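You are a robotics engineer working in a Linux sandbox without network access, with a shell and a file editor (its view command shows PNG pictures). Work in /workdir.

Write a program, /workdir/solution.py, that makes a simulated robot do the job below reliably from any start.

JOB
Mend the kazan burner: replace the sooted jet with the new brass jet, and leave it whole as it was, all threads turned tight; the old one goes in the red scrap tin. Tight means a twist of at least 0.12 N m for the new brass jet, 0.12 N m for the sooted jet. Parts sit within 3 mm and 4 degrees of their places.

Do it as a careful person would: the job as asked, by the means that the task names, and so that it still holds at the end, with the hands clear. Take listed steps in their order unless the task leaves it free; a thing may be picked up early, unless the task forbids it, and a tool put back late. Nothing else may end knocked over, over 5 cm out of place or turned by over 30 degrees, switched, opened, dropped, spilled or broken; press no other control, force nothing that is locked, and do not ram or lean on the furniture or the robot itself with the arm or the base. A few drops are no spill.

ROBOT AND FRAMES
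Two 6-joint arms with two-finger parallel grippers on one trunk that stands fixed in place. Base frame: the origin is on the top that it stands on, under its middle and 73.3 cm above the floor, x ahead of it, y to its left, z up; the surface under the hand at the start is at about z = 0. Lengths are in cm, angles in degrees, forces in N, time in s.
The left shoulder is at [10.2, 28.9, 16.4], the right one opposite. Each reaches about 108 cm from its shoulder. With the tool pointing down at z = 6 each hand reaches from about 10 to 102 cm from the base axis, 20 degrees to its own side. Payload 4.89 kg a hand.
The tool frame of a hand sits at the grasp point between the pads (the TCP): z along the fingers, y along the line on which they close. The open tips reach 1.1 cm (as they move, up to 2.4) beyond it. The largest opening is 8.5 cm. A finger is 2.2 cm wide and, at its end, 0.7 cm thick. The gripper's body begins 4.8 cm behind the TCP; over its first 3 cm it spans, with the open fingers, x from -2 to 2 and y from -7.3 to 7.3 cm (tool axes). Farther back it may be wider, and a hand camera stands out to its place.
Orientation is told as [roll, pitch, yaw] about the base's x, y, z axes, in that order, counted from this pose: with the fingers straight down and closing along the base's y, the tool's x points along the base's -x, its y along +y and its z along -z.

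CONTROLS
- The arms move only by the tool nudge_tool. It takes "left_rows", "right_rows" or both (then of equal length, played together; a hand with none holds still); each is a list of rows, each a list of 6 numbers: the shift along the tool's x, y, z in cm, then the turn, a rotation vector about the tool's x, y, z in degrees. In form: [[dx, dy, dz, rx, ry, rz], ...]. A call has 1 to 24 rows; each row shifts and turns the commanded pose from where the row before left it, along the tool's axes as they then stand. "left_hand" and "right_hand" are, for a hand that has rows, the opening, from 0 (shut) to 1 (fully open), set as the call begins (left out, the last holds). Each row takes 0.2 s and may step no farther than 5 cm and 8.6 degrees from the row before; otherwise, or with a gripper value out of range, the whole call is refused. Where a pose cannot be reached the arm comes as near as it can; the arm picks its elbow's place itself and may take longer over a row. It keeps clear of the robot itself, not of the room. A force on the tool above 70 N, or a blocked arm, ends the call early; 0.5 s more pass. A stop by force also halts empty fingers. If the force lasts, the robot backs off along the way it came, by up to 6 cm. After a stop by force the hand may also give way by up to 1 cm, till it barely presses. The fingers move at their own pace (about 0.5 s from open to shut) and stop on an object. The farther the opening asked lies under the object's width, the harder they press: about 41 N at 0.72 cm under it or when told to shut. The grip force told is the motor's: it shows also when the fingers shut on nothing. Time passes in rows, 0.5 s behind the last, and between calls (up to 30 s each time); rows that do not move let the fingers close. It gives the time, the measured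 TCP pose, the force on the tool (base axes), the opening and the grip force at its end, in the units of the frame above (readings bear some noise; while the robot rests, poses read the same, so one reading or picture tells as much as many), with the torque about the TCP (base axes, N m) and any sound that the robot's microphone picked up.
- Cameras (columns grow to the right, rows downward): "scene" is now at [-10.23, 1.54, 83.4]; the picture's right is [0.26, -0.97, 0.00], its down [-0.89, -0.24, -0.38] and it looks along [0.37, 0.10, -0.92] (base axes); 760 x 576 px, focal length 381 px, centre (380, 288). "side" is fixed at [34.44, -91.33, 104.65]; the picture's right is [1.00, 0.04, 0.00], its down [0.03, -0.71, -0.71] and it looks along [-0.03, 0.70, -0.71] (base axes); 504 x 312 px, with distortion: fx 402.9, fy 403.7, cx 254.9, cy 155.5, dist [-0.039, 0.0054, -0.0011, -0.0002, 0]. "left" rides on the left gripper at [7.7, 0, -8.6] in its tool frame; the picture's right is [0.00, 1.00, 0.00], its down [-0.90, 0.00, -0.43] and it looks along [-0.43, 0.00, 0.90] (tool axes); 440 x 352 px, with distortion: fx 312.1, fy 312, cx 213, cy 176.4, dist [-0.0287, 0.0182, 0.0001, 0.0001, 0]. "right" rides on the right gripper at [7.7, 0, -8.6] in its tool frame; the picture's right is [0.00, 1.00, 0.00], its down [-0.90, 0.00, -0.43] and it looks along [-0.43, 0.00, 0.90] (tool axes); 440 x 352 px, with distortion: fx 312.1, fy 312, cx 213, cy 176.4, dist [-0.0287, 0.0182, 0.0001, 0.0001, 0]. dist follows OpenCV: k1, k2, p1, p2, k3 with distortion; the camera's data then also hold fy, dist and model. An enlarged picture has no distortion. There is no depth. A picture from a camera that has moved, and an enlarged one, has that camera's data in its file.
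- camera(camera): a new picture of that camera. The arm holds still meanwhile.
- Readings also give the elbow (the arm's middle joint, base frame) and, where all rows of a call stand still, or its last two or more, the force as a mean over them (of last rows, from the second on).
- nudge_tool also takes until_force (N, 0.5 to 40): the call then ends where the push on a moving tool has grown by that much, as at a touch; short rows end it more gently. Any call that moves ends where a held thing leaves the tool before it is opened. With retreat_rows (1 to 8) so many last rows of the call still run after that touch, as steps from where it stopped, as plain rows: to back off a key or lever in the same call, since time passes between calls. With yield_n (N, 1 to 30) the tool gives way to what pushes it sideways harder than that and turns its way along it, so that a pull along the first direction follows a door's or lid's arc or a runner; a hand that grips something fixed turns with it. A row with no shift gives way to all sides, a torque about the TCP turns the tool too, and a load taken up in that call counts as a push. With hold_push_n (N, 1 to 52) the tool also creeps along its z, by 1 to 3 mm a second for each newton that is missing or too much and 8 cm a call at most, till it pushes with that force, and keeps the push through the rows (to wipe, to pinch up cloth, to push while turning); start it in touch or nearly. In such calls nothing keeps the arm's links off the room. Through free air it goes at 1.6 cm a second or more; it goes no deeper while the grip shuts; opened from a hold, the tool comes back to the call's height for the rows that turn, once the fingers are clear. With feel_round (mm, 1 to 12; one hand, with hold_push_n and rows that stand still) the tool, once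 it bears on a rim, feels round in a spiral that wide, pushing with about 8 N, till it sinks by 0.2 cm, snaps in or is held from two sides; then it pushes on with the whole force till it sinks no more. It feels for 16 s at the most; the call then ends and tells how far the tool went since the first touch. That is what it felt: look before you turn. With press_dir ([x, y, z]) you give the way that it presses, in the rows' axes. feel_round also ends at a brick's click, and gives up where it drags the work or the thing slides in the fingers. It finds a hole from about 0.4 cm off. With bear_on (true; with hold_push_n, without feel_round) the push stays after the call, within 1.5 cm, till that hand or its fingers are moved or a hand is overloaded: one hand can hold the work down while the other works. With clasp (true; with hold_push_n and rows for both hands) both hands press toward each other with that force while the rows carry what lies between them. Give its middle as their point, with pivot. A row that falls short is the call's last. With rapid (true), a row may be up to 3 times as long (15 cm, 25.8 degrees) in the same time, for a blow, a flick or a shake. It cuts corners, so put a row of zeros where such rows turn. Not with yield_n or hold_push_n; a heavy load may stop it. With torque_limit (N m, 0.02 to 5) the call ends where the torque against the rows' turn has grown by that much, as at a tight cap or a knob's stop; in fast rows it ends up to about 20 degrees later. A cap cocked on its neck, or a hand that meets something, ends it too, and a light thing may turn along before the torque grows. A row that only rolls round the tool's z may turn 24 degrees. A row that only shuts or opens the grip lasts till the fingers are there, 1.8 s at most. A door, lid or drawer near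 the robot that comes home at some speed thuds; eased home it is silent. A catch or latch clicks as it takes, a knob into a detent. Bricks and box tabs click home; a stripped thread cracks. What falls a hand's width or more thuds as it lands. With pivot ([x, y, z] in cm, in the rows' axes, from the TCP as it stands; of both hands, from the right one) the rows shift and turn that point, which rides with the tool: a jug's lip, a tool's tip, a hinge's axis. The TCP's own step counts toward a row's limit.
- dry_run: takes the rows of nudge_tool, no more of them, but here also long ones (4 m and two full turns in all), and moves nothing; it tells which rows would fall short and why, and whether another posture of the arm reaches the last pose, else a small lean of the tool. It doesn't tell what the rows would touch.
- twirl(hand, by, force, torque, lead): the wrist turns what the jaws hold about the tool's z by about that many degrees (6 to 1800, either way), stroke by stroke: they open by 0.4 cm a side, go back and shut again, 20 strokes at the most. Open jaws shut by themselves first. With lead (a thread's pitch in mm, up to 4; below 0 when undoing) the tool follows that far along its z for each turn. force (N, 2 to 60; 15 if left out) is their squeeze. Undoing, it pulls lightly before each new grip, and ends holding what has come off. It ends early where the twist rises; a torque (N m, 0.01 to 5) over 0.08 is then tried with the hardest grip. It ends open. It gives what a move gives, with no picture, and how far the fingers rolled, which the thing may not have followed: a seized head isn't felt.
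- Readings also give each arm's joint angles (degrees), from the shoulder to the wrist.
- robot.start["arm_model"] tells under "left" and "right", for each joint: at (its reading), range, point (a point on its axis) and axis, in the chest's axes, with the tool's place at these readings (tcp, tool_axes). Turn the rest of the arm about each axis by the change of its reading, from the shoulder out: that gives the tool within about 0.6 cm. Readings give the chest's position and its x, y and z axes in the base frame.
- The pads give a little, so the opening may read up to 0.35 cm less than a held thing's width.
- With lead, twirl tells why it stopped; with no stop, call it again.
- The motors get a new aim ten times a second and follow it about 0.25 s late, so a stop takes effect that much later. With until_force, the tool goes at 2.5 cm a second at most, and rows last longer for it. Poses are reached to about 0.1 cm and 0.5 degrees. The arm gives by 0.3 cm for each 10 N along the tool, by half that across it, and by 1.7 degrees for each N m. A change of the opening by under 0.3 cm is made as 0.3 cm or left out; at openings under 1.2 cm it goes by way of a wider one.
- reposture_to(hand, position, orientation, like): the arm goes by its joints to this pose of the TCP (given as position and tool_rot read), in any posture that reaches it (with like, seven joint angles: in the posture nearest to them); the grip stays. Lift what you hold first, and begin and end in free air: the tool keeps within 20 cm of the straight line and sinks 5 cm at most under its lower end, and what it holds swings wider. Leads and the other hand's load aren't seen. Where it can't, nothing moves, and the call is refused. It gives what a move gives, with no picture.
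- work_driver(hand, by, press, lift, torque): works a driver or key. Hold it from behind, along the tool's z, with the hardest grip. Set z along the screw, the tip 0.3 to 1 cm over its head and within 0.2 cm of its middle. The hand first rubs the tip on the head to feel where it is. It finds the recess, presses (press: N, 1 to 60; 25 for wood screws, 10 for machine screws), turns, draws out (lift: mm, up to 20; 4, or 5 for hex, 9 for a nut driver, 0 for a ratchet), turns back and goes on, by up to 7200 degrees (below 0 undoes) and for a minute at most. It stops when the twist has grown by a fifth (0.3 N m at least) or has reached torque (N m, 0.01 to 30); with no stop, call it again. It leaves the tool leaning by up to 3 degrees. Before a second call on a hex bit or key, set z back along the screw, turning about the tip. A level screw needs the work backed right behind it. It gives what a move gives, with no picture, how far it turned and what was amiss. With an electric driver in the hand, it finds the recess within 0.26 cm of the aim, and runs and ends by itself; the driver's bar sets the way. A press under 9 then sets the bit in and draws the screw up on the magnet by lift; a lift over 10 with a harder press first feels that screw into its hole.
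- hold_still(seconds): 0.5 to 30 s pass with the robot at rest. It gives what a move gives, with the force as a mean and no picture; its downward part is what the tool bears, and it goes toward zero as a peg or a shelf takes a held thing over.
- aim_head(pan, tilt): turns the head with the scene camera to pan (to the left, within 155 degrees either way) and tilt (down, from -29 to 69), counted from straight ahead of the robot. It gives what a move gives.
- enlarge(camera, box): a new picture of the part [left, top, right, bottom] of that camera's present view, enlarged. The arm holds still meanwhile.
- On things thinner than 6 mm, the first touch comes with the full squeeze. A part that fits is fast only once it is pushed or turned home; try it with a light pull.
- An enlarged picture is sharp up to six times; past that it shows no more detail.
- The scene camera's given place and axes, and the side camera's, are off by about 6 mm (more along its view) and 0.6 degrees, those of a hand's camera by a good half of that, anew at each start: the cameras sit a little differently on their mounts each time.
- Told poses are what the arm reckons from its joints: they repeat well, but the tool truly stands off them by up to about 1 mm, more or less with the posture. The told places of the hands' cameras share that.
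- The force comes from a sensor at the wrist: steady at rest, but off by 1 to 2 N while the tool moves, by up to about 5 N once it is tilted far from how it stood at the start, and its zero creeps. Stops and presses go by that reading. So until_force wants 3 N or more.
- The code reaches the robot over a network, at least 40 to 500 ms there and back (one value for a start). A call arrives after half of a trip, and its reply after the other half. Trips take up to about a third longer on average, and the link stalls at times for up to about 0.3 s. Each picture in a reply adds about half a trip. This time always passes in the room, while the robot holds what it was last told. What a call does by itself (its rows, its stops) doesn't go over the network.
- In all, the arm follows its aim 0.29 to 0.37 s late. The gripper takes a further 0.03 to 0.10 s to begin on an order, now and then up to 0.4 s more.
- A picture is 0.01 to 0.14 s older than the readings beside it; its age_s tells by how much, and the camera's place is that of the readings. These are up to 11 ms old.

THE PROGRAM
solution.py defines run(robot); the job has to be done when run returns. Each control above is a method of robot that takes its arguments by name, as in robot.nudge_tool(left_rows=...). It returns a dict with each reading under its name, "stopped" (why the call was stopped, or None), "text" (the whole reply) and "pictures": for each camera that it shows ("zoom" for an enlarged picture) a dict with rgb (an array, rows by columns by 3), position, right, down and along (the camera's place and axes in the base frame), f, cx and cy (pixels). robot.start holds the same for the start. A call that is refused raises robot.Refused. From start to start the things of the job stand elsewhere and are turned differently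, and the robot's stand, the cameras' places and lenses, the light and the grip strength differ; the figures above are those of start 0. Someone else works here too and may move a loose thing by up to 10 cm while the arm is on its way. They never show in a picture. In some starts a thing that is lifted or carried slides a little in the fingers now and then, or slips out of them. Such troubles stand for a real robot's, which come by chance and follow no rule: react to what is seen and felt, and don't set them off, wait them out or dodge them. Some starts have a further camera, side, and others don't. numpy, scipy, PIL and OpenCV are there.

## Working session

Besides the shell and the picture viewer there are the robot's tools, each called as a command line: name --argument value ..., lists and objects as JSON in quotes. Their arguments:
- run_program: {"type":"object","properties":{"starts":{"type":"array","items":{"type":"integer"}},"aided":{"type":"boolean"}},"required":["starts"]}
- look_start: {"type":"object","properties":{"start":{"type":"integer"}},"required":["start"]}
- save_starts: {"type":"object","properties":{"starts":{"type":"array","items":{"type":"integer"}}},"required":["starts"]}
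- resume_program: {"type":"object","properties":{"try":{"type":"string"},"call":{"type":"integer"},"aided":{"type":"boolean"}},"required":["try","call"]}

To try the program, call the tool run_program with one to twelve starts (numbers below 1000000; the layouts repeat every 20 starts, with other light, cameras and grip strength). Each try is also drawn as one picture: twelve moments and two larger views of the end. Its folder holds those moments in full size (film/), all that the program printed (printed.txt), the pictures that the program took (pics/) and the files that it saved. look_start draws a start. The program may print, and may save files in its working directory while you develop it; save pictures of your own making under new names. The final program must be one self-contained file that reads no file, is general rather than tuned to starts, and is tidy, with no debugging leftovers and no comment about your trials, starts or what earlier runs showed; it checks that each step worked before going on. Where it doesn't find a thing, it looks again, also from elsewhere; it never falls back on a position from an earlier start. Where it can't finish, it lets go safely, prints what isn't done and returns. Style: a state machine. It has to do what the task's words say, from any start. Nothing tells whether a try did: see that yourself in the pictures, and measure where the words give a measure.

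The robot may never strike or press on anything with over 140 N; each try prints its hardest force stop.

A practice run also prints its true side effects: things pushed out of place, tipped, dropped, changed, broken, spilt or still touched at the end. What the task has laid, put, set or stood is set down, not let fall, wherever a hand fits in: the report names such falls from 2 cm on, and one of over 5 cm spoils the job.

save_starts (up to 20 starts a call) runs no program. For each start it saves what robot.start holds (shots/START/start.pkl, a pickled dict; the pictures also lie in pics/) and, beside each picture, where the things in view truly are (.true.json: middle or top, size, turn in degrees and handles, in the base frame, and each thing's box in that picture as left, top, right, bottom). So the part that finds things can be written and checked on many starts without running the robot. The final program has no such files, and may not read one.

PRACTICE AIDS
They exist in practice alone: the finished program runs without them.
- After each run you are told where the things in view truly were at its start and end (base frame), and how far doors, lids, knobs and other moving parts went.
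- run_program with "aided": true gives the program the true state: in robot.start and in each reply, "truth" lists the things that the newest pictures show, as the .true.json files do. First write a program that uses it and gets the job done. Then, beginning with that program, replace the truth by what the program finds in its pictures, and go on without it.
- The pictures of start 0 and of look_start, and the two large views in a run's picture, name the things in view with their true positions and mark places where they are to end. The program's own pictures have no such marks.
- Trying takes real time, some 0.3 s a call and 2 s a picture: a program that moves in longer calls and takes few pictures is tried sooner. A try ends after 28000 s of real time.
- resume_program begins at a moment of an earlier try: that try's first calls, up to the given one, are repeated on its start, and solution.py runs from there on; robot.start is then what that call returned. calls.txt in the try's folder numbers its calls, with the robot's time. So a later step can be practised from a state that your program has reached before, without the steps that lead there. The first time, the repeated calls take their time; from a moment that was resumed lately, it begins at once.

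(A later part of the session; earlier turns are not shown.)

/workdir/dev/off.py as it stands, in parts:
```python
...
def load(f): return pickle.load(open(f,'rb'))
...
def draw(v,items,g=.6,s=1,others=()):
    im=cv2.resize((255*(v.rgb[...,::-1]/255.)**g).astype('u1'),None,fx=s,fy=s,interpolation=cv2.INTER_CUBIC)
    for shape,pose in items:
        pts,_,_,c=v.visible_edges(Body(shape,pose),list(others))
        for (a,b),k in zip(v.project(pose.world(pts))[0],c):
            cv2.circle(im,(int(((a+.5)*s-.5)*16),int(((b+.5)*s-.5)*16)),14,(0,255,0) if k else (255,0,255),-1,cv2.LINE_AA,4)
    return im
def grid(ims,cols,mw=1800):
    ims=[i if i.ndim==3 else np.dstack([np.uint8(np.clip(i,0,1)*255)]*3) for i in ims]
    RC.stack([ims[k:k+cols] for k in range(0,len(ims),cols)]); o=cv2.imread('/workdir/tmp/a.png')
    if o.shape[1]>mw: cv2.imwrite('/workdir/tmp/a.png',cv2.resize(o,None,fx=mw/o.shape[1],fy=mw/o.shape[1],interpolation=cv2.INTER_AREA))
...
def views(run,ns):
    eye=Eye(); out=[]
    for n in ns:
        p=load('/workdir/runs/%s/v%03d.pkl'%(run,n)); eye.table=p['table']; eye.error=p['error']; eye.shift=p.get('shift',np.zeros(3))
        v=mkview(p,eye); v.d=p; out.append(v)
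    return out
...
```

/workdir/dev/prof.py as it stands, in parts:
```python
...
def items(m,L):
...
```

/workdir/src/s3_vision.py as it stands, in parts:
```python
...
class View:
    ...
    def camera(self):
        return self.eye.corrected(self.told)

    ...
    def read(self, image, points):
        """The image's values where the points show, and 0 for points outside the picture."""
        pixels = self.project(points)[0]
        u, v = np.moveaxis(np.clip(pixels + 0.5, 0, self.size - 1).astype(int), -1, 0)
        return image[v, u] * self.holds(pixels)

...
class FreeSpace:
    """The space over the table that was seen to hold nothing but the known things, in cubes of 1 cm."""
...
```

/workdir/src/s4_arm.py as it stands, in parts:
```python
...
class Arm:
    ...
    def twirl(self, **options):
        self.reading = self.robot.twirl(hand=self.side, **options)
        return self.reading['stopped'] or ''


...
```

```bash
cd /workdir && ls runs/025_start6 | head -20; grep -n -i "twirl" runs/025_start6/calls.txt | head -8 | cut -c1-600; cat runs/025_start6/printed.txt | head -30 | cut -c1-400; grep -n "blocked" runs/025_start*/log.txt | cut -c1-220; grep -h twirl runs/025_start{1,4,9}/log.txt runs/021*/log.txt| cut -c1-200
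```

```text
calls.txt
film
film.png
free.pkl
log.txt
pics
printed.txt
solution.py
v000.pkl
v001.pkl
v002.pkl
v003.pkl
v004.pkl
v005.pkl
v006.pkl
v007.pkl
v008.pkl
v009.pkl
v010.pkl
v011.pkl
199:199 408.4 s twirl
200:200 464.0 s twirl
201:201 505.6 s twirl
224:224 569.2 s twirl
225:225 611.0 s twirl
226:226 645.3 s twirl
249:249 710.3 s twirl
250:250 750.5 s twirl
Stopped (sooted jet: no success with "loosen"). Not done: the new jet is not tight on the burner; the old jet is not in the tin; the burner head is not in its place; the flame ring is not in its place; the flame cap is not in its place; the support ring is not in its place.
runs/025_start6/log.txt:29:        stop blocked (33.97 53.69 3.03) l0.1 s0 w 5.36 F [-0.1  0.6 -5.4] Tz 0.0 stopped in row 6 (left hand): the force on the tool passed i
runs/025_start9/log.txt:120:        stop blocked (60.01 45.62 2.96) l0.6 s0 w 5.41 F [0.4 0.8 0.1] Tz -0.02 stopped in row 2 (left hand): the force on the tool passed i
        twirl {'by': -1800, 'lead': -1.25, 'force': 30, 'torque': 0.6} ->  -850.0 (36.96 15.05 7.69) l0.6 s129 3.59
        twirl {'by': -1800, 'lead': -1.25, 'force': 30, 'torque': 0.6} -> it has come off its thread and is still held -360.0 (37.07 14.99 8.21) l0.3 s129 2.39
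        twirl {'by': 500, 'lead': 1.25, 'force': 20, 'torque': 0.25} ->  500.0 (37.03 15.05 7.53) l0.5 s-36 3.59
        twirl {'by': 1500, 'lead': 1.25, 'force': 20, 'torque': 0.25} -> the twist at the wrist rose to the torque asked fo 480.0 (36.99 15.03 7.50) l0.2 s-113 3.51
        twirl {'by': -1800, 'lead': -1.25, 'force': 30, 'torque': 0.6} ->  -840.0 (36.97 4.97 7.58) l0.6 s120 3.61
        twirl {'by': -1800, 'lead': -1.25, 'force': 30, 'torque': 0.6} -> it has come off its thread and is still held -360.0 (37.00 4.93 8.17) l0.6 s119 2.39
        twirl {'by': 500, 'lead': 1.25, 'force': 20, 'torque': 0.25} ->  500.0 (36.98 4.94 7.62) l0.5 s-30 3.53
        twirl {'by': 1500, 'lead': 1.25, 'force': 20, 'torque': 0.25} -> the twist at the wrist rose to the torque asked fo 503.0 (37.01 4.97 7.44) l0.3 s-131 3.61
        twirl {'by': -1800, 'lead': -1.25, 'force': 30, 'torque': 0.6} ->  -840.0 (32.01 9.99 7.59) l0.7 s120 3.6
        twirl {'by': -1800, 'lead': -1.25, 'force': 30, 'torque': 0.6} -> it has come off its thread and is still held -360.0 (32.03 9.98 8.11) l0.4 s120 2.41
        twirl {'by': 500, 'lead': 1.25, 'force': 20, 'torque': 0.25} ->  500.0 (31.99 9.96 7.51) l0.5 s-25 3.54
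        twirl {'by': 1500, 'lead': 1.25, 'force': 20, 'torque': 0.25} -> the twist at the wrist rose to the torque asked fo 486.0 (32.02 10.03 7.47) l0.2 s-104 3.54
        twirl {'by': -1800, 'lead': -1.25, 'force': 30, 'torque': 0.6} ->  -850.0 [36.97 15.01  7.95] t179.3 y-163 3.6
        twirl {'by': -1800, 'lead': -1.25, 'force': 30, 'torque': 0.6} -> it has come off its thread and is still held -360.0 [36.95 14.99  8.65] t179.4 y-140 2.41
        twirl {'by': 500, 'lead': 1.25, 'force': 20, 'torque': 0.25} ->  500.0 [36.98 14.98  7.63] t179.3 y171 3.53
        twirl {'by': 1500, 'lead': 1.25, 'force': 20, 'torque': 0.25} -> the twist at the wrist rose to the torque asked fo 575.0 [36.96 15.    7.36] t179.6 y-165 3.6
        twirl {'by': -1800, 'lead': -1.25, 'force': 30, 'torque': 0.6} ->  -840.0 [36.97  5.01  8.31] t179.4 y1 3.57
        twirl {'by': -1800, 'lead': -1.25, 'force': 30, 'torque': 0.6} -> it has come off its thread and is still held -360.0 [37.    4.97  8.92] t179.2 y73 2.39
```

```bash
cd /workdir && for s in 3 7; do echo == $s; cut -c1-200 runs/025_start$s/log.txt | grep -v "short" | head -34; done; echo == 2;  cut -c1-200 runs/025_start2/log.txt | grep -v short | head -120
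```

```text
== 3
    8 make_room                            cpu0.0  
        base (36.94 4.96 0.00) t0.0 y-90 eye (0.31 -0.02 0.03) (0.19 0.06 0.01)
   53 survey                               cpu4.4  
        seen v9-10 scrap tin True (20.24 -3.90 0.21) t4.4 y73 ag 0.56 su 0.57 err (-0.05 -0.05 -0.05) true t0 
   64 locate      scrap tin                cpu0.6  
        seen v11-12 new brass jet True (25.18 -25.96 1.34) t91.2 y-123 ag 0.95 su 0.87 err (-0.04 -0.03 -0.01) true t90 rival t26 su 0.60
   74 locate      new brass jet            cpu1.4  
   74 plan        new brass jet  the table cpu1.1 lean 90 pick (24.80 -26.95 2.82) l4.0 s-119 place (28.81 -20.74 1.19) t90.0 y-123 
   86 grasp       new brass jet  the table cpu0.1  w 2.36 z 2.76
   90 carry       new brass jet  the table cpu0.0  w 2.36 z 4.09
        stop touched (28.20 -21.60 2.76) l0.2 s-123 w 2.36 F [ 0.6 -0.4  0.8] Tz 0.02 
   94 set_down    new brass jet  the table cpu0.0  
        seen v13-14 new brass jet True (28.11 -20.37 1.14) t91.2 y-123 ag 0.92 su 0.84 err (-0.00 -0.00 -0.01) true t90 rival t141 su 0.67
  103 locate      new brass jet  the table cpu1.4  
  103 plan        new brass jet  the table cpu1.4 lean 90 pick (27.57 -21.18 2.82) l0.1 s-123 place (32.81 -18.74 1.19) t90.0 y-123 
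  115 grasp       new brass jet  the table cpu0.1  w 2.33 z 2.90
  119 carry       new brass jet  the table cpu0.0  w 2.33 z 4.13
        stop touched (32.19 -19.62 2.90) l0.1 s-123 w 2.33 F [ 0.3 -0.2  0.5] Tz 0.02 
  123 set_down    new brass jet  the table cpu0.0  
        seen v15-16 new brass jet True (32.83 -18.71 1.34) t91.0 y-123 ag 0.96 su 0.87 err (0.02 -0.03 -0.01) true t90 rival t139 su 0.66
  132 locate      new brass jet  the table cpu1.4  
  132 plan        new brass jet  the table cpu1.2 lean 90 pick (32.29 -19.61 2.82) l0.0 s-123 place (32.81 -18.74 1.19) t90.0 y-123 
  144 grasp       new brass jet  the table cpu0.1  w 2.33 z 2.84
  147 carry       new brass jet  the table cpu0.0  w 2.33 z 4.03
        stop touched (32.24 -19.57 2.82) l0.2 s-123 w 2.33 F [-0.6 -0.2  0.3] Tz 0.01 
  152 set_down    new brass jet  the table cpu0.0  
        seen v17-18 new brass jet True (32.84 -18.71 1.23) t90.9 y-123 ag 0.95 su 0.88 err (0.03 0.01 -0.01) true t90 rival t14 su 0.68
  160 locate      new brass jet  the table cpu1.3  
  160 plan        new brass jet  the table cpu1.1 lean 90 pick (32.30 -19.57 2.82) l0.0 s-123 place (32.81 -18.74 1.19) t90.0 y-123 
  172 grasp       new brass jet  the table cpu0.1  w 2.33 z 2.91
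  175 carry       new brass jet  the table cpu0.0  w 2.33 z 4.13
        stop touched (32.31 -19.53 2.92) l0.1 s-122 w 2.33 F [-0.6  0.   0.7] Tz 0.01 
  180 set_down    new brass jet  the table cpu0.0  
        seen v19-20 new brass jet True (32.87 -18.72 1.28) t91.0 y-122 ag 0.95 su 0.88 err (-0.03 -0.02 -0.01) true t90 rival t14 su 0.69
== 7
    9 make_room                            cpu0.0  
        base (32.15 10.01 -0.00) t0.0 y-90 eye (0.02 -0.21 -0.43) (0.12 0.05 -0.02)
   57 survey                               cpu4.3  
        seen v9-10 scrap tin True (30.87 -10.38 0.07) t2.2 y-97 ag 0.60 su 0.58 err (0.17 -0.03 -0.05) true t0 
   71 locate      scrap tin                cpu0.6  
        seen v11-12 new brass jet True (32.70 -20.74 1.24) t90.7 y-52 ag 0.94 su 0.80 err (0.13 -0.03 -0.01) true t90 rival t5 su 0.66
   91 locate      new brass jet            cpu1.6  
== 2
   11 make_room                            cpu0.0  
        base (36.95 14.92 0.00) t0.0 y-90 eye (-0.42 -0.08 0.43) (0.30 -0.13 0.02)
   64 survey                               cpu4.6  
        seen v9-10 scrap tin True (29.02 -15.04 0.08) t1.9 y91 ag 0.62 su 0.61 err (0.02 -0.08 -0.05) true t0 
   79 locate      scrap tin                cpu0.6  
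        seen v11-12 new brass jet True (28.84 -4.49 1.15) t90.5 y-10 ag 0.91 su 0.76 err (-0.01 -0.12 -0.02) true t90 rival t15 su 0.62
   89 locate      new brass jet            cpu1.4  
   89 plan        new brass jet  the table cpu2.6 lean 110 pick (28.52 -4.28 2.91) l20.0 s-27 place (19.15 -0.97 1.18) t90.0 y-25 
  104 grasp       new brass jet  the table cpu0.1  w 2.40 z 2.94
  109 carry       new brass jet  the table cpu0.1  w 2.40 z 4.20
        stop touched (18.83 -0.80 2.91) l20.1 s-40 w 2.4 F [-0.4 -0.7  1. ] Tz -0.02 
  114 set_down    new brass jet  the table cpu0.0  
        seen v13-14 new brass jet True (18.62 -1.57 1.12) t90.5 y-24 ag 0.94 su 0.70 err (-0.07 -0.03 -0.02) true t90 rival t6 su 0.57
  123 locate      new brass jet  the table cpu1.3  
  123 plan        new brass jet  the table cpu1.6 lean 90 pick (17.81 -0.95 2.81) l0.6 s-38 place (18.88 -1.21 1.18) t90.0 y-39 
  137 grasp       new brass jet  the table cpu0.0  w 2.36 z 2.84
        stop lost (18.35 -0.51 4.73) l0.3 s-54 w 0.0 F [-0.1 -0.4  0.4] Tz -0.01 
  139 carry       new brass jet  the table cpu0.0  w 0.00 z 4.73
  141 dropped     new brass jet  the table cpu0.0  
  141 locate      new brass jet  the table cpu0.0  
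        unreachable (0.77 6.26 36.12) l20.0 s-64
        seen v18-19 new brass jet True (19.24 -1.90 1.07) t89.8 y136 ag 0.94 su 0.78 err (-0.05 -0.05 -0.01) true t90 rival t11 su 0.61
  170 search      new brass jet  the table cpu2.9  
        seen v20-21 scrap tin True (28.97 -15.10 -0.01) t1.6 y91 ag 0.63 su 0.63 err (-0.02 -0.13 -0.05) true t0 
  182 locate      scrap tin      the table cpu0.6  
  182 plan        new brass jet  the table cpu0.3 lean 45 pick (17.31 -0.03 2.66) l45.0 s-44 place (18.00 0.00 0.00) t0.0 y106 
  200 grasp       new brass jet  the table cpu0.1  w 4.00 z 5.13
        seen v22-23 new brass jet False None err  true t90 
  212 locate      new brass jet  the table cpu0.2  
        seen v27-28 new brass jet True (27.30 -8.06 0.13) t8.6 y-118 ag 0.66 su 0.60 err (0.40 0.36 0.30) true t90 rival t71 su 0.55
  241 search      new brass jet  the table cpu2.7  
        seen v29-30 support ring True (36.99 14.93 11.73) t0.5 y-90 ag 0.86 su 0.75 err (-0.03 -0.06 -0.00) true t0 rival t179 su 0.57
  253 locate      support ring   the table cpu1.3  
  253 plan        support ring   the table cpu0.2 lean 0 pick (43.32 14.98 14.66) l0.0 s-90 place (8.00 -20.00 0.00) t0.0 y-90 
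  266 grasp       support ring   the table cpu0.0  w 5.36 z 14.81
        stop lost (41.41 8.41 17.21) l0.1 s-90 w 0.0 F [ 0.2 -0.1  0.6] Tz 0.0 
  269 carry       support ring   the table cpu0.4  w 0.00 z 17.21
  271 dropped     support ring   the table cpu0.0  
  271 locate      support ring   the table cpu0.0  
        seen v34-35 support ring True (36.09 12.66 12.22) t8.6 y91 ag 0.83 su 0.72 err (-0.08 -0.09 -0.00) true t8 
  297 search      support ring   the table cpu2.7  
        seen v36-37 sooted jet False None err  true t0 
  308 locate      sooted jet     the table cpu0.2  
        seen v41-43 sooted jet False (53.15 1.92 10.73) t89.6 y54 ag 0.32 su 0.32 err  true t0 
        seen v44-47 sooted jet False (61.75 23.13 15.76) t8.5 y37 ag 0.35 su 0.33 err  true t0 
  368 search      sooted jet     the table cpu5.3  
        seen v55-54 sooted jet False None err  true t0 
        seen v55-59 sooted jet False None err  true t0 
        seen v60-59 sooted jet False None err  true t0 
  440 search      sooted jet     the table cpu4.8  
        seen v63-65 sooted jet False (53.39 -1.41 9.62) t107.7 y-105 ag 0.26 su 0.24 err  true t0 
        seen v66-69 sooted jet False (63.20 20.59 13.16) t77.2 y86 ag 0.41 su 0.39 err  true t0 rival t103 su 0.34
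  499 search      sooted jet     the table cpu5.2  
        seen v77-82 sooted jet True (4.31 2.46 13.24) t91.3 y78 ag 0.58 su 0.41 err (-31.19 -12.46 7.11) true t0 rival t13 su 0.32
  579 search      sooted jet     the table cpu6.3  
        seen v83-84 flame cap True (36.97 14.87 11.07) t1.2 y-90 ag 0.89 su 0.88 err (-0.02 -0.12 -0.05) true t0 
  590 locate      flame cap      the table cpu1.0  
  590 plan        support ring   the table cpu0.2 lean 0 pick (36.21 6.81 15.98) l8.6 s1 place (36.00 66.00 0.00) t0.0 y91 
  607 grasp       support ring   the table cpu0.1  w 5.40 z 16.05
  622 carry       support ring   the table cpu0.4  w 5.40 z 4.12
        stop touched (36.06 59.61 3.22) l0.1 s1 w 5.4 F [-0.6  0.  -4.6] Tz 0.0 
  627 set_down    support ring   the table cpu0.0  
        seen v85-86 flame cap True (36.95 14.93 11.08) t1.2 y-90 ag 0.92 su 0.90 err (-0.05 -0.08 -0.05) true t0 
  639 locate      flame cap      the table cpu1.0  
  639 plan        flame cap      the table cpu0.7 lean 0 pick (36.09 11.66 13.54) l0.0 s-15 place (44.00 -6.00 0.00) t0.0 y-90 
  652 grasp       flame cap      the table cpu0.0  w 3.72 z 13.52
  660 carry       flame cap      the table cpu0.1  w 3.72 z 3.69
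        stop touched (43.23 -9.30 2.44) l0.1 s-15 w 3.72 F [ 0.1  0.2 -2. ] Tz 0.0 
  666 set_down    flame cap      the table cpu0.0  
        seen v87-88 flame ring True (36.92 14.83 9.91) t0.4 y-90 ag 0.85 su 0.70 err (-0.10 -0.07 -0.00) true t0 
  676 locate      flame ring     the table cpu1.0  
  676 plan        flame ring     the table cpu0.6 lean 0 pick (41.32 16.04 13.42) l0.0 s-75 place (8.00 -18.00 0.00) t0.0 y-90 
  689 grasp       flame ring     the table cpu0.0  w 0.76 z 13.42
  701 carry       flame ring     the table cpu0.2  w 0.76 z 4.73
        stop touched (12.49 -16.86 3.42) l0.3 s-74 w 0.76 F [-0.1  0.2 -1.3] Tz 0.01 
  706 set_down    flame ring     the table cpu0.0  
        seen v89-90 burner head True (37.01 14.79 3.03) t1.2 y-90 ag 0.91 su 0.73 err (0.01 -0.03 0.00) true t0 rival t126 su 0.18
  717 locate      burner head    the table cpu2.0  
  717 plan        burner head    the table cpu0.6 lean 0 pick (36.89 18.45 10.56) l0.0 s0 place (52.00 42.00 0.00) t0.0 y-90 
  732 grasp       burner head    the table cpu0.1  w 3.88 z 10.67
  743 carry       burner head    the table cpu0.3  w 3.88 z 8.82
        stop touched (51.98 45.60 8.36) l0.3 s0 w 3.88 F [-0.4  0.6 -0.9] Tz 0.0 
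  748 set_down    burner head    the table cpu0.0  
        seen v91-92 burner head True (52.12 42.31 0.00) t1.3 y-90 ag 0.77 su 0.71 err (-0.02 -0.03 0.00) true t0 rival t50 su 0.34
  757 locate      burner head    the table cpu2.0  
        seen v93-94 scrap tin True (29.00 -15.13 -0.01) t1.2 y90 ag 0.66 su 0.59 err (-0.01 -0.14 -0.05) true t0 
  775 locate      scrap tin      the tin   cpu0.8  
        unreachable (-0.91 -2.90 35.85) l20.9 s-23
        seen v95-99 sooted jet True (7.86 -2.11 8.19) t95.7 y-110 ag 0.55 su 0.47 err (-28.81 -15.65 1.95) true t0 rival t43 su 0.39
  809 locate      sooted jet     the tin   cpu4.2  
  809 plan        sooted jet     the tin   cpu0.5 lean 90 pick (9.36 -1.32 9.08) l52.8 s-105 place (29.95 -16.29 1.59) t90.0 y-110 
  827 grasp       sooted jet     the tin   cpu0.1  w 4.00 z 11.28
        seen v100-105 sooted jet False (7.03 -2.26 21.60) t95.8 y127 ag 0.37 su 0.37 err  true t0 rival t45 su 0.26
  872 locate      sooted jet     the tin   cpu4.8  
        unreachable (20.94 -17.05 36.03) l20.1 s-187
        seen v109-112 sooted jet True (0.71 -4.95 0.72) t19.4 y-88 ag 0.48 su 0.64 err (-36.79 -19.93 -3.96) true t0 rival t130 su 0.61
  912 search      sooted jet     the tin   cpu5.7  
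        seen v113-114 scrap tin True (29.11 -15.22 0.05) t5.2 y91 ag 0.61 su 0.58 err (-0.03 -0.21 -0.05) true t0 
  923 locate      scrap tin      the tin   cpu0.6  
  923 plan        sooted jet     the table cpu0.1 lean 90 pick (9.36 -1.32 9.08) l52.8 s-105 place (29.95 -16.29 1.59) t90.0 y-110 
```

```bash
cd /workdir && sed -n 185,204p runs/025_start6/calls.txt; ls runs/025_start6 | grep -v "^v"; python3 - <<'E'
exec(open('dev/off.py').read())
for n in (27,29,33,37,41,45,49):
    d=load('runs/025_start6/v%03d.pkl'%n)
    print(n,[ {k:v for k,v in t.items() if k not in('box',)} for t in d['truth'] if t['name']=='sooted jet'])
E
sed -n 110,126p runs/025_start9/log.txt | cut -c1-200
```

```text
185 324.1 s nudge_tool
186 324.2 s enlarge
187 324.9 s dry_run
188 327.6 s nudge_tool
189 328.8 s nudge_tool
190 328.9 s enlarge
191 329.0 s dry_run
192 331.6 s nudge_tool
193 332.7 s nudge_tool
194 332.8 s enlarge
195 335.5 s nudge_tool
196 336.6 s nudge_tool
197 338.2 s nudge_tool
198 340.5 s nudge_tool
199 408.4 s twirl
200 464.0 s twirl
201 505.6 s twirl
202 506.7 s nudge_tool
203 508.3 s nudge_tool
204 508.4 s dry_run
calls.txt
film
film.png
free.pkl
log.txt
pics
printed.txt
solution.py
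27 [{'name': 'sooted jet', 'centre': [32.0, 10.0, 6.1], 'size': [2.4, 2.4, 3.0], 'yaw': -90.0, 'tilt': 0, 'foot_top_z': [4.6, 7.6]}]
29 [{'name': 'sooted jet', 'centre': [32.0, 10.0, 6.5], 'size': [2.4, 2.4, 3.0], 'yaw': 31.0, 'tilt': 0, 'foot_top_z': [5.0, 8.0]}]
33 [{'name': 'sooted jet', 'centre': [32.0, 10.0, 6.5], 'size': [2.4, 2.4, 3.0], 'yaw': 31.0, 'tilt': 0, 'foot_top_z': [5.0, 8.0]}]
37 [{'name': 'sooted jet', 'centre': [32.0, 10.0, 6.5], 'size': [2.4, 2.4, 3.0], 'yaw': 32.0, 'tilt': 0, 'foot_top_z': [5.0, 8.0]}]
41 [{'name': 'sooted jet', 'centre': [32.0, 10.0, 6.5], 'size': [2.4, 2.4, 3.0], 'yaw': 31.0, 'tilt': 0, 'foot_top_z': [5.0, 8.0]}]
45 [{'name': 'sooted jet', 'centre': [32.0, 10.0, 6.5], 'size': [2.4, 2.4, 3.0], 'yaw': 32.0, 'tilt': 0, 'foot_top_z': [5.0, 8.0]}]
49 [{'name': 'sooted jet', 'centre': [32.0, 10.0, 6.5], 'size': [2.4, 2.4, 3.0], 'yaw': 31.0, 'tilt': 0, 'foot_top_z': [5.0, 8.0]}]
  766 plan        flame cap      its seat  cpu1.0 lean 0 pick (36.04 39.44 2.44) l0.0 s-0 place (32.01 9.99 11.10) t0.0 y-90 
  778 grasp       flame cap      its seat  cpu0.1  w 3.91 z 2.40
  787 carry       flame cap      its seat  cpu0.3  w 3.91 z 15.42
        stop touched (32.03 13.30 13.50) l0.1 s0 w 3.91 F [ 0.3 -0.9 -2.2] Tz 0.02 
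  792 set_down    flame cap      its seat  cpu0.0  
        seen v52-53 flame cap True (32.05 9.99 11.10) t1.2 y-90 ag 0.90 su 0.89 err (0.05 -0.01 -0.05) true t0 
  800 locate      flame cap      its seat  cpu1.3  
        seen v54-55 support ring True (60.10 51.94 -0.10) t0.1 y-90 ag 0.78 su 0.62 err (-0.04 0.02 -0.00) true t0 rival t177 su 0.40
  812 locate      support ring   its seat  cpu1.7  
  812 plan        support ring   its seat  cpu0.1 lean 0 pick (60.04 45.57 2.86) l0.0 s-0 place (32.01 9.99 11.80) t0.0 y-90 
        stop blocked (60.01 45.62 2.96) l0.6 s0 w 5.41 F [0.4 0.8 0.1] Tz -0.02 stopped in row 2 (left hand): the force on the tool passed i
  824 grasp       support ring   its seat  cpu0.1  w 5.41 z 2.96
  836 carry       support ring   its seat  cpu0.5  w 5.37 z 17.20
        stop touched (31.93 3.57 14.77) l0.1 s0 w 5.37 F [ 1.1 -1.3 -5.8] Tz 0.01 
  841 set_down    support ring   its seat  cpu0.0  
        seen v56-57 support ring True (32.02 9.88 11.72) t0.2 y-90 ag 0.82 su 0.73 err (-0.01 -0.02 -0.00) true t0 rival t174 su 0.41
  850 locate      support ring   its seat  cpu1.5  
```

```bash
cd /workdir && cat > solution.py <<'E'
def run(robot):
    r = robot.twirl(hand='left', by=-1800, lead=-1.25, force=30, torque=0.6)
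    print(r['text'])
    print([t for t in r.get('truth', []) if 'jet' in t['name']])
    r = robot.nudge_tool(left_rows=[[0]*6]*2, left_hand=0)
    print(r['left_position'], r['left_ft_force'], r['left_grip_width'])
    for k in range(6):
        r = robot.nudge_tool(left_rows=[[0,0,-0.1,0,0,0],[0]*6,[0]*6])
        print(r['stopped'], r['left_position'], r['left_ft_force'], r['left_torque'], r['left_grip_width'])
    for k in range(6):
        r = robot.nudge_tool(left_rows=[[0,0,0,0,0,-3],[0]*6,[0]*6])
        print(r['stopped'], r['left_position'], r['left_ft_force'], r['left_torque'], r['left_grip_width'])
E
```

```text
(no output)
```

resume_program --try "025_start6" --call 199 --aided true

```text
start 6: the program ran to its end; ended at 483 s after 14 calls; force stops 1, the hardest at 70 N; side effects: gorelka old jet is still touched; picture: runs/026_start6/film.png
truly, at the start (base frame, cm): burner head middle [32.0, 10.0, 6.9], turned -90.0 degrees; brass flame ring middle [32.0, 10.0, 10.9], turned -90.0 degrees; flame cap middle [32.0, 10.0, 11.8], turned -90.0 degrees; kazan support ring middle [32.0, 10.0, 13.5], turned -90.0 degrees; new brass jet middle [30.3, -8.5, 1.2], turned 135.0 degrees; gorelka scrap top [16.0, -14.0, 0.4], turned -15.0 degrees; leaflet middle [59.1, -21.8, 13.3], turned -88.0 degrees
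truly, at the end (base frame, cm): burner head middle [42.0, 35.9, 3.9], turned -88.0 degrees; brass flame ring middle [35.9, -16.0, 0.9], turned -90.0 degrees; flame cap middle [59.9, 49.9, 0.7], turned -91.0 degrees; kazan support ring middle [33.9, 60.0, 1.7], turned -90.0 degrees; new brass jet middle [58.0, 20.0, 1.5], turned 75.0 degrees; gorelka scrap top [16.0, -14.0, 0.4], turned -15.0 degrees; red scrap tin middle [16.0, -14.0, 1.3], turned -15.0 degrees; leaflet middle [59.1, -21.8, 13.3], turned -88.0 degrees
time_s: 464.0
left_position: [32.02, 9.98, 7.82]
left_tool_rot: [-0.4, 0.1, 96.8]
left_ft_force: [0.2, -0.2, 0.0]
left_mean force: [-0.06, -0.1, 0.07]
left_torque: [0.07, 0.02, 0.01]
left_grip_width: 3.6
left_finger_force: 0.1
left_joint angles: [32.1, 0.5, 0.0, 132.9, 133.8, 90.2, 128.9]
left_elbow: [6.02, 41.18, 58.9]
right_position: [-0.22, -77.47, 45.93]
right_tool_rot: [0.1, 0.1, -99.9]
right_ft_force: [0.3, -0.7, 0.2]
right_mean force: [0.3, -0.44, -0.26]
right_torque: [0.12, 0.05, 0.02]
right_grip_width: 8.52
right_finger_force: 0.1
right_joint angles: [-121.8, -18.3, 0.0, 88.3, 69.8, 90.0, -21.9]
right_elbow: [13.6, -31.01, 56.78]
chest position: [-0.0, -0.02, 16.39]
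chest axes: [[1.0, 0.0, 0.0], [0.0, 1.0, 0.0], [0.0, 0.0, 1.0]]
stops so far: 1, the hardest at 70 N
fingers rolled: -499.0
strokes: 5
stopped: it turns too hard, or the strokes slip, at about 0.55 N m
[{'name': 'new brass jet', 'centre': [58.0, 20.0, 1.5], 'size': [2.4, 2.4, 3.0], 'yaw': 75.0, 'tilt': 0, 'foot_top_z': [0.0, 3.0]}]
[32.02, 9.98, 7.83] [0.1, -0.3, 0.3] 2.36
None [32.02, 10.0, 8.03] [-0.3, 0.1, 0.0] [0.02, -0.02, -0.01] 2.36
None [31.99, 10.0, 8.11] [0.2, -0.1, -0.5] [0.03, 0.03, 0.01] 2.36
None [32.02, 9.99, 8.19] [0.3, -0.1, -0.6] [0.04, 0.03, -0.01] 2.36
None [32.02, 10.0, 8.32] [0.3, 0.1, -0.7] [0.01, 0.04, 0.0] 2.36
None [32.0, 10.01, 8.38] [0.3, 0.2, -0.8] [0.0, 0.04, 0.0] 2.36
None [32.0, 10.01, 8.39] [0.1, 0.1, -0.9] [0.01, 0.0, -0.01] 2.36
None [32.01, 10.01, 8.42] [0.1, 0.0, -1.0] [0.03, 0.01, 0.0] 2.36
None [32.01, 10.01, 8.4] [0.1, -0.2, -1.4] [0.07, -0.01, 0.0] 2.36
None [32.01, 10.01, 8.37] [-0.3, -0.2, -0.7] [0.07, -0.05, 0.01] 2.36
None [32.02, 10.02, 8.46] [0.2, 0.0, -0.8] [0.04, 0.03, 0.01] 2.36
None [32.02, 10.02, 8.42] [0.2, -0.1, -0.7] [0.04, 0.02, 0.0] 2.36
None [32.02, 10.01, 8.41] [-0.1, 0.0, -0.8] [0.04, -0.03, 0.0] 2.36
```

```bash
cd /workdir && cat > dev/t1.py <<'E'
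exec(open('dev/off.py').read())
import sys
run=sys.argv[1]; n=int(sys.argv[2])
vs=views(run,range(4))
fs=FreeSpace.__new__(FreeSpace); vars(fs).update(load('runs/%s/free.pkl'%run))
v=views(run,[n-1,n])
im=np.dstack([np.clip(fs.floor/10+.5,0,1)*255,(fs.space[:,:,3]>0)*255,(fs.space[:,:,15]>0)*255]).astype('u1')[::-1,::-1]
im=cv2.resize(im,None,fx=4,fy=4,interpolation=cv2.INTER_NEAREST)
grid([draw(x,[]) for x in vs]+[draw(x,[]) for x in v]+[im],4)
E
python3 dev/t1.py 025_start7 12 && echo ok
```

```text
ok
```

View /workdir/tmp/a.png

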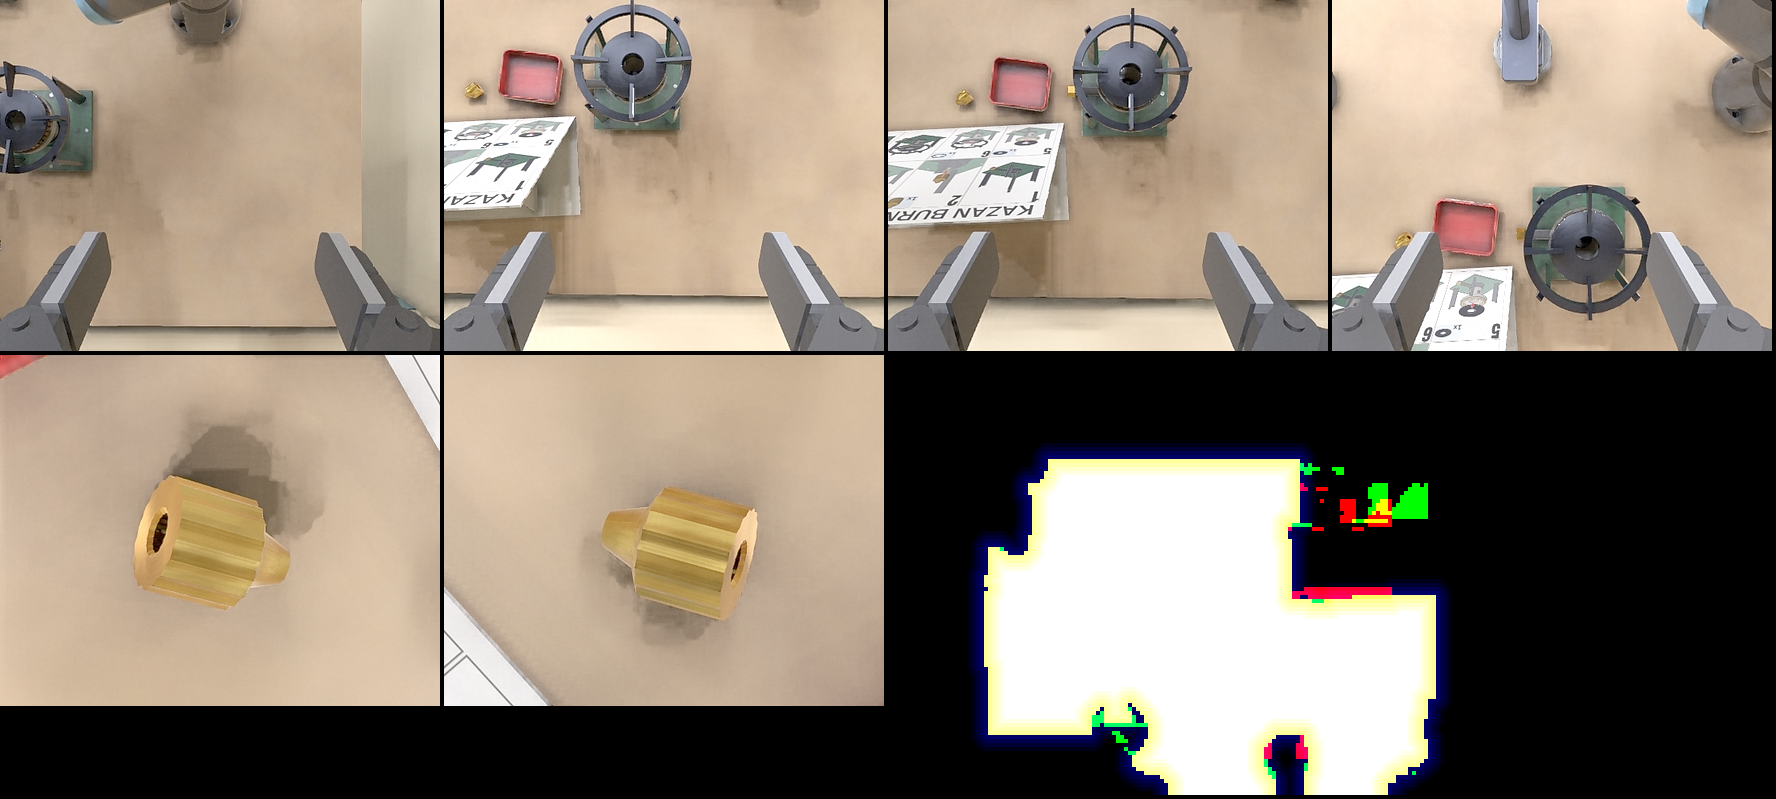

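```bash
cd /workdir && cat > dev/t2.py <<'E'
exec(open('dev/off.py').read())
run=sys.argv[1]; ns=[int(a) for a in sys.argv[2:]]
vs=views(run,ns)
grid([draw(x,[]) for x in vs],4)
for t in vs[-1].d['truth'] or []: print({k:v for k,v in t.items() if k!='box'})
E
python3 dev/t2.py 025_start2 18 19 22 23 24 25 27 28; python3 - <<'E'
import pickle,glob,numpy as np
for s in range(20):
    d=pickle.load(open('/workdir/shots/%d/start.pkl'%s,'rb')); print(s,d['left_position'],d['left_tool_rot'],d['right_position'],d['right_tool_rot'],list(d['pictures']))
E
```

```text
{'name': 'burner head', 'centre': [37.0, 15.0, 6.9], 'size': [11.2, 11.2, 7.8], 'yaw': -90.0, 'tilt': 0, 'foot_top_z': [3.0, 10.8]}
{'name': 'brass flame ring', 'centre': [37.0, 15.0, 10.9], 'size': [10.0, 10.0, 1.8], 'yaw': -90.0, 'tilt': 0, 'foot_top_z': [10.0, 11.8]}
{'name': 'flame cap', 'centre': [37.0, 15.0, 11.8], 'size': [10.6, 10.6, 1.3], 'yaw': -90.0, 'tilt': 0, 'foot_top_z': [11.1, 12.4]}
{'name': 'kazan support ring', 'centre': [37.0, 15.0, 13.5], 'size': [18.4, 18.4, 3.4], 'yaw': -90.0, 'tilt': 0, 'foot_top_z': [11.8, 15.2]}
{'name': 'new brass jet', 'centre': [27.0, -8.2, 1.2], 'size': [2.4, 2.4, 3.0], 'yaw': -52.0, 'tilt': 90, 'foot_top_z': [-0.5, 2.9]}
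{'name': 'gorelka scrap', 'top': [29.0, -15.0, 0.4], 'size': [10.4, 8.4], 'yaw': -90.0}
{'name': 'red scrap tin', 'centre': [29.0, -15.0, 1.3], 'size': [11.0, 9.0, 2.5], 'yaw': -90.0, 'tilt': 0, 'foot_top_z': [0.0, 2.5]}
{'name': 'leaflet', 'centre': [65.1, 1.1, 13.3], 'size': [42.0, 19.3, 26.5], 'yaw': -93.0, 'tilt': 0, 'foot_top_z': [0.0, 26.5]}
0 [62.02, 46.0, 35.09] [0.0, 0.0, 0.0] [47.41, -3.28, 39.48] [0.1, -0.1, 0.0] ['scene', 'right', 'left', 'side']
1 [52.17, 44.7, 38.67] [0.1, 0.0, -0.1] [54.92, -11.56, 34.91] [0.0, 0.0, 0.0] ['scene', 'right', 'left', 'side']
2 [60.57, 41.78, 36.3] [0.0, 0.0, 0.0] [56.04, -3.23, 34.71] [0.0, 0.0, 0.0] ['scene', 'right', 'left', 'side']
3 [54.93, 24.6, 30.9] [0.0, 0.1, 0.0] [54.31, -25.95, 33.91] [-0.1, -0.1, 0.0] ['scene', 'right', 'left', 'side']
4 [56.57, 20.8, 30.39] [-0.1, -0.1, -0.1] [52.59, -19.57, 30.32] [0.1, 0.0, -0.1] ['scene', 'right', 'left', 'side']
5 [58.29, 43.78, 30.7] [0.0, 0.1, 0.0] [55.85, -5.5, 32.61] [0.0, 0.0, 0.0] ['scene', 'right', 'left', 'side']
6 [49.0, 27.31, 38.68] [0.0, 0.0, 0.0] [54.69, -12.64, 35.78] [0.0, -0.1, 0.0] ['scene', 'right', 'left', 'side']
7 [59.21, 37.12, 36.16] [0.0, -0.1, -0.1] [46.16, -11.17, 38.3] [0.0, -0.1, 0.0] ['scene', 'right', 'left', 'side']
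8 [62.97, 44.34, 31.69] [-0.1, -0.2, 0.1] [55.38, -8.91, 36.4] [0.0, 0.0, 0.0] ['scene', 'right', 'left', 'side']
9 [65.48, 41.31, 31.5] [0.0, 0.0, 0.0] [55.5, -8.18, 30.46] [0.2, 0.0, 0.0] ['scene', 'right', 'left', 'side']
10 [46.34, 31.65, 39.46] [0.0, 0.0, 0.0] [53.52, -16.83, 37.02] [0.0, 0.0, 0.0] ['scene', 'right', 'left', 'side']
11 [56.87, 35.45, 34.8] [0.0, 0.0, 0.0] [54.86, -11.61, 33.05] [-0.1, 0.0, 0.0] ['scene', 'right', 'left', 'side']
12 [48.43, 37.72, 31.38] [0.1, 0.0, 0.0] [53.22, -17.87, 38.37] [0.0, -0.1, 0.0] ['scene', 'right', 'left', 'side']
13 [46.25, 41.83, 40.15] [0.0, 0.0, 0.0] [46.05, -11.67, 37.33] [0.0, 0.0, 0.0] ['scene', 'right', 'left', 'side']
14 [48.47, 28.23, 36.1] [0.0, 0.0, 0.0] [54.39, -13.61, 31.1] [0.1, -0.1, 0.0] ['scene', 'right', 'left', 'side']
15 [50.29, 35.77, 36.36] [0.0, 0.0, -0.1] [55.43, -8.95, 33.59] [0.0, 0.0, 0.0] ['scene', 'right', 'left', 'side']
16 [56.67, 46.37, 31.71] [0.0, 0.0, 0.0] [54.82, -11.9, 34.3] [0.0, 0.0, 0.0] ['scene', 'right', 'left', 'side']
17 [50.15, 45.53, 30.05] [0.0, 0.0, 0.0] [38.85, -1.27, 37.72] [0.0, 0.0, 0.0] ['scene', 'right', 'left', 'side']
18 [41.41, 37.85, 38.84] [0.0, 0.0, 0.0] [55.73, -6.62, 31.28] [0.0, 0.0, 0.0] ['scene', 'right', 'left', 'side']
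19 [54.02, 38.99, 33.72] [0.0, 0.0, 0.0] [53.4, -17.16, 34.45] [0.0, 0.0, 0.0] ['scene', 'right', 'left', 'side']
```

View /workdir/tmp/a.png

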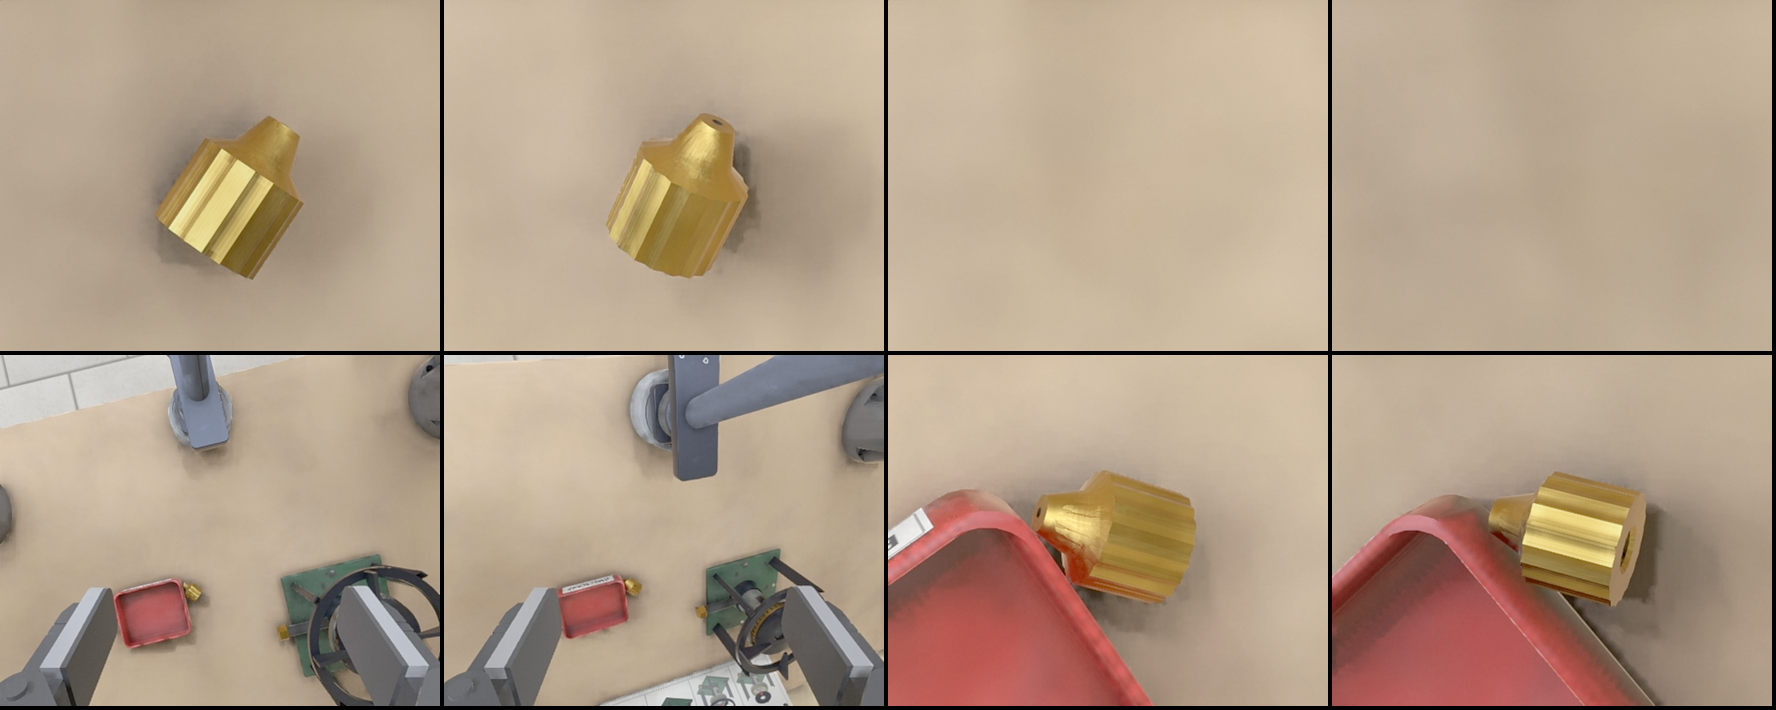

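```bash
cd /workdir && awk '$2>178 && $2<204' runs/025_start2/calls.txt; sed -n 20,32p runs/025_start2/log.txt | cut -c1-200
cat > solution.py <<'E'
def run(robot):
    print(robot.start['left_position'], robot.start['left_tool_rot'], robot.start['left_grip_width'])
    r = robot.camera(camera='left')
    print([t for t in r.get('truth', []) if 'jet' in t['name']])
    r = robot.nudge_tool(left_rows=[[0]*6]*2, left_hand=0)
    print(r['stopped'], r['left_position'], r['left_ft_force'], r['left_grip_width'])
    r = robot.camera(camera='left')
    print([t for t in r.get('truth', []) if 'jet' in t['name']])
E
```

```text
108 180.4 s nudge_tool
109 181.7 s nudge_tool
110 182.0 s enlarge
111 183.3 s dry_run
112 187.1 s nudge_tool
113 191.4 s nudge_tool
114 193.2 s nudge_tool
115 195.7 s nudge_tool
116 197.2 s nudge_tool
117 198.7 s nudge_tool
118 200.4 s nudge_tool
119 200.8 s dry_run
  137 grasp       new brass jet  the table cpu0.0  w 2.36 z 2.84
        stop lost (18.35 -0.51 4.73) l0.3 s-54 w 0.0 F [-0.1 -0.4  0.4] Tz -0.01 
  139 carry       new brass jet  the table cpu0.0  w 0.00 z 4.73
  141 dropped     new brass jet  the table cpu0.0  
  141 locate      new brass jet  the table cpu0.0  
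        unreachable (0.77 6.26 36.12) l20.0 s-64
        seen v18-19 new brass jet True (19.24 -1.90 1.07) t89.8 y136 ag 0.94 su 0.78 err (-0.05 -0.05 -0.01) true t90 rival t11 su 0.61
  170 search      new brass jet  the table cpu2.9  
        seen v20-21 scrap tin True (28.97 -15.10 -0.01) t1.6 y91 ag 0.63 su 0.63 err (-0.02 -0.13 -0.05) true t0 
  182 locate      scrap tin      the table cpu0.6  
  182 plan        new brass jet  the table cpu0.3 lean 45 pick (17.31 -0.03 2.66) l45.0 s-44 place (18.00 0.00 0.00) t0.0 y106 
  200 grasp       new brass jet  the table cpu0.1  w 4.00 z 5.13
        seen v22-23 new brass jet False None err  true t90 
```

resume_program --try "025_start2" --call 115 --aided true

```text
start 2: the program ran to its end; ended at 198 s after 3 calls; force stops 0; side effects: none; picture: runs/027_start2/film.png
truly, at the start (base frame, cm): burner head middle [37.0, 15.0, 6.9], turned -90.0 degrees; brass flame ring middle [37.0, 15.0, 10.9], turned -90.0 degrees; flame cap middle [37.0, 15.0, 11.8], turned -90.0 degrees; kazan support ring middle [37.0, 15.0, 13.5], turned -90.0 degrees; new brass jet middle [27.5, -3.7, 1.2], turned 153.0 degrees; gorelka scrap top [29.0, -15.0, 0.4], turned -90.0 degrees; leaflet middle [65.1, 1.1, 13.3], turned -93.0 degrees
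truly, at the end (base frame, cm): burner head middle [37.0, 15.0, 6.9], turned -90.0 degrees; brass flame ring middle [37.0, 15.0, 10.9], turned -90.0 degrees; flame cap middle [37.0, 15.0, 11.8], turned -90.0 degrees; kazan support ring middle [37.0, 15.0, 13.5], turned -90.0 degrees; new brass jet middle [27.0, -8.2, 1.2], turned -52.0 degrees; gorelka scrap top [29.0, -15.0, 0.4], turned -90.0 degrees; red scrap tin middle [29.0, -15.0, 1.3], turned -90.0 degrees
[17.29, -0.07, 2.68] [-0.2, -44.8, -44.5] 4.08
[{'name': 'new brass jet', 'centre': [27.0, -8.2, 1.2], 'size': [2.4, 2.4, 3.0], 'yaw': -52.0, 'tilt': 90, 'foot_top_z': [-0.5, 2.9]}]
None [17.28, -0.06, 2.67] [1.0, 1.5, 0.5] 0.0
[{'name': 'new brass jet', 'centre': [27.0, -8.2, 1.2], 'size': [2.4, 2.4, 3.0], 'yaw': -52.0, 'tilt': 90, 'foot_top_z': [-0.5, 2.9]}]
```

```bash
cd /workdir && cat > solution.py <<'E'
def run(robot):
    print(robot.start['left_position'], robot.start['left_tool_rot'], robot.start['left_grip_width'])
    r = robot.camera(camera='scene')
    print([t for t in r.get('truth', []) if 'jet' in t['name']])
E
```

```text
(no output)
```

resume_program --try "025_start2" --call 113 --aided true

```text
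start 2: the program ran to its end; ended at 192 s after 1 calls; force stops 0; side effects: none; picture: runs/028_start2/film.png
truly, at the start (base frame, cm): burner head middle [37.0, 15.0, 6.9], turned -90.0 degrees; brass flame ring middle [37.0, 15.0, 10.9], turned -90.0 degrees; flame cap middle [37.0, 15.0, 11.8], turned -90.0 degrees; kazan support ring middle [37.0, 15.0, 13.5], turned -90.0 degrees; new brass jet middle [27.5, -3.7, 1.2], turned 153.0 degrees; gorelka scrap top [29.0, -15.0, 0.4], turned -90.0 degrees; leaflet middle [65.1, 1.1, 13.3], turned -93.0 degrees
truly, at the end (base frame, cm): burner head middle [37.0, 15.0, 6.9], turned -90.0 degrees; brass flame ring middle [37.0, 15.0, 10.9], turned -90.0 degrees; flame cap middle [37.0, 15.0, 11.8], turned -90.0 degrees; kazan support ring middle [37.0, 15.0, 13.5], turned -90.0 degrees; new brass jet middle [27.0, -8.2, 1.2], turned -52.0 degrees; gorelka scrap top [29.0, -15.0, 0.4], turned -90.0 degrees; red scrap tin middle [29.0, -15.0, 1.3], turned -90.0 degrees
[15.54, 1.71, 7.07] [-0.5, -45.3, -43.9] 4.08
[{'name': 'new brass jet', 'centre': [27.0, -8.2, 1.2], 'size': [2.4, 2.4, 3.0], 'yaw': -52.0, 'tilt': 90, 'foot_top_z': [-0.5, 2.9]}]
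```

```bash
cd /workdir && python3 - <<'E'
exec(open('dev/off.py').read())
for n in range(15,29):
    d=load('runs/025_start2/v%03d.pkl'%n)
    print(n,np.round(d['tcp'][0],1),[(t['centre'],t['yaw']) for t in d['truth'] if t['name']=='new brass jet'])
E
awk '$2>136 && $2<184' runs/025_start2/calls.txt | tr '\n' ';'
```

```text
15 [20.  -4.5 41. ] [([18.2, -0.8, 1.2], -135.0)]
16 [ 7.  14.4 36.1] [([18.2, -0.8, 1.2], -135.0)]
17 [36.9  7.2 36.1] [([18.2, -0.8, 1.2], -135.0)]
18 [18.  -4.2 11.2] [([18.2, -0.8, 1.2], -135.0)]
19 [19.6  2.4 11. ] [([18.2, -0.8, 1.2], -135.0)]
20 [ 23.8 -19.   19.3] [([18.2, -0.8, 1.2], -135.0)]
21 [31.7 -8.9 19.1] [([18.2, -0.8, 1.2], -135.0)]
22 [17.9 -4.2 11.2] [([27.0, -8.2, 1.2], -52.0)]
23 [19.5  2.5 11.1] [([27.0, -8.2, 1.2], -52.0)]
24 [22.5 -2.6 41. ] [([27.0, -8.2, 1.2], -52.0)]
25 [  3.6 -13.9  36.1] [([27.0, -8.2, 1.2], -52.0)]
26 [10.6 16.  36.1] [([27.0, -8.2, 1.2], -52.0)]
27 [ 25.7 -10.8  11.6] [([27.0, -8.2, 1.2], -52.0)]
28 [29.8 -5.4 11.5] [([27.0, -8.2, 1.2], -52.0)]
79 136.7 s nudge_tool;80 139.1 s nudge_tool;81 141.0 s nudge_tool;82 141.3 s dry_run;83 144.7 s nudge_tool;84 146.0 s nudge_tool;85 146.3 s enlarge;86 146.8 s dry_run;87 147.1 s dry_run;88 150.2 s nudge_tool;89 151.5 s nudge_tool;90 151.8 s enlarge;91 152.3 s dry_run;92 156.1 s nudge_tool;93 157.4 s nudge_tool;94 157.7 s enlarge;95 159.6 s dry_run;96 164.2 s nudge_tool;97 165.5 s nudge_tool;98 165.8 s enlarge;99 166.3 s dry_run;100 169.0 s nudge_tool;101 170.3 s nudge_tool;102 170.7 s enlarge;103 172.4 s dry_run;104 175.5 s nudge_tool;105 176.9 s nudge_tool;106 177.2 s enlarge;107 177.7 s dry_run;108 180.4 s nudge_tool;109 181.7 s nudge_tool;110 182.0 s enlarge;111 183.3 s dry_run;
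```

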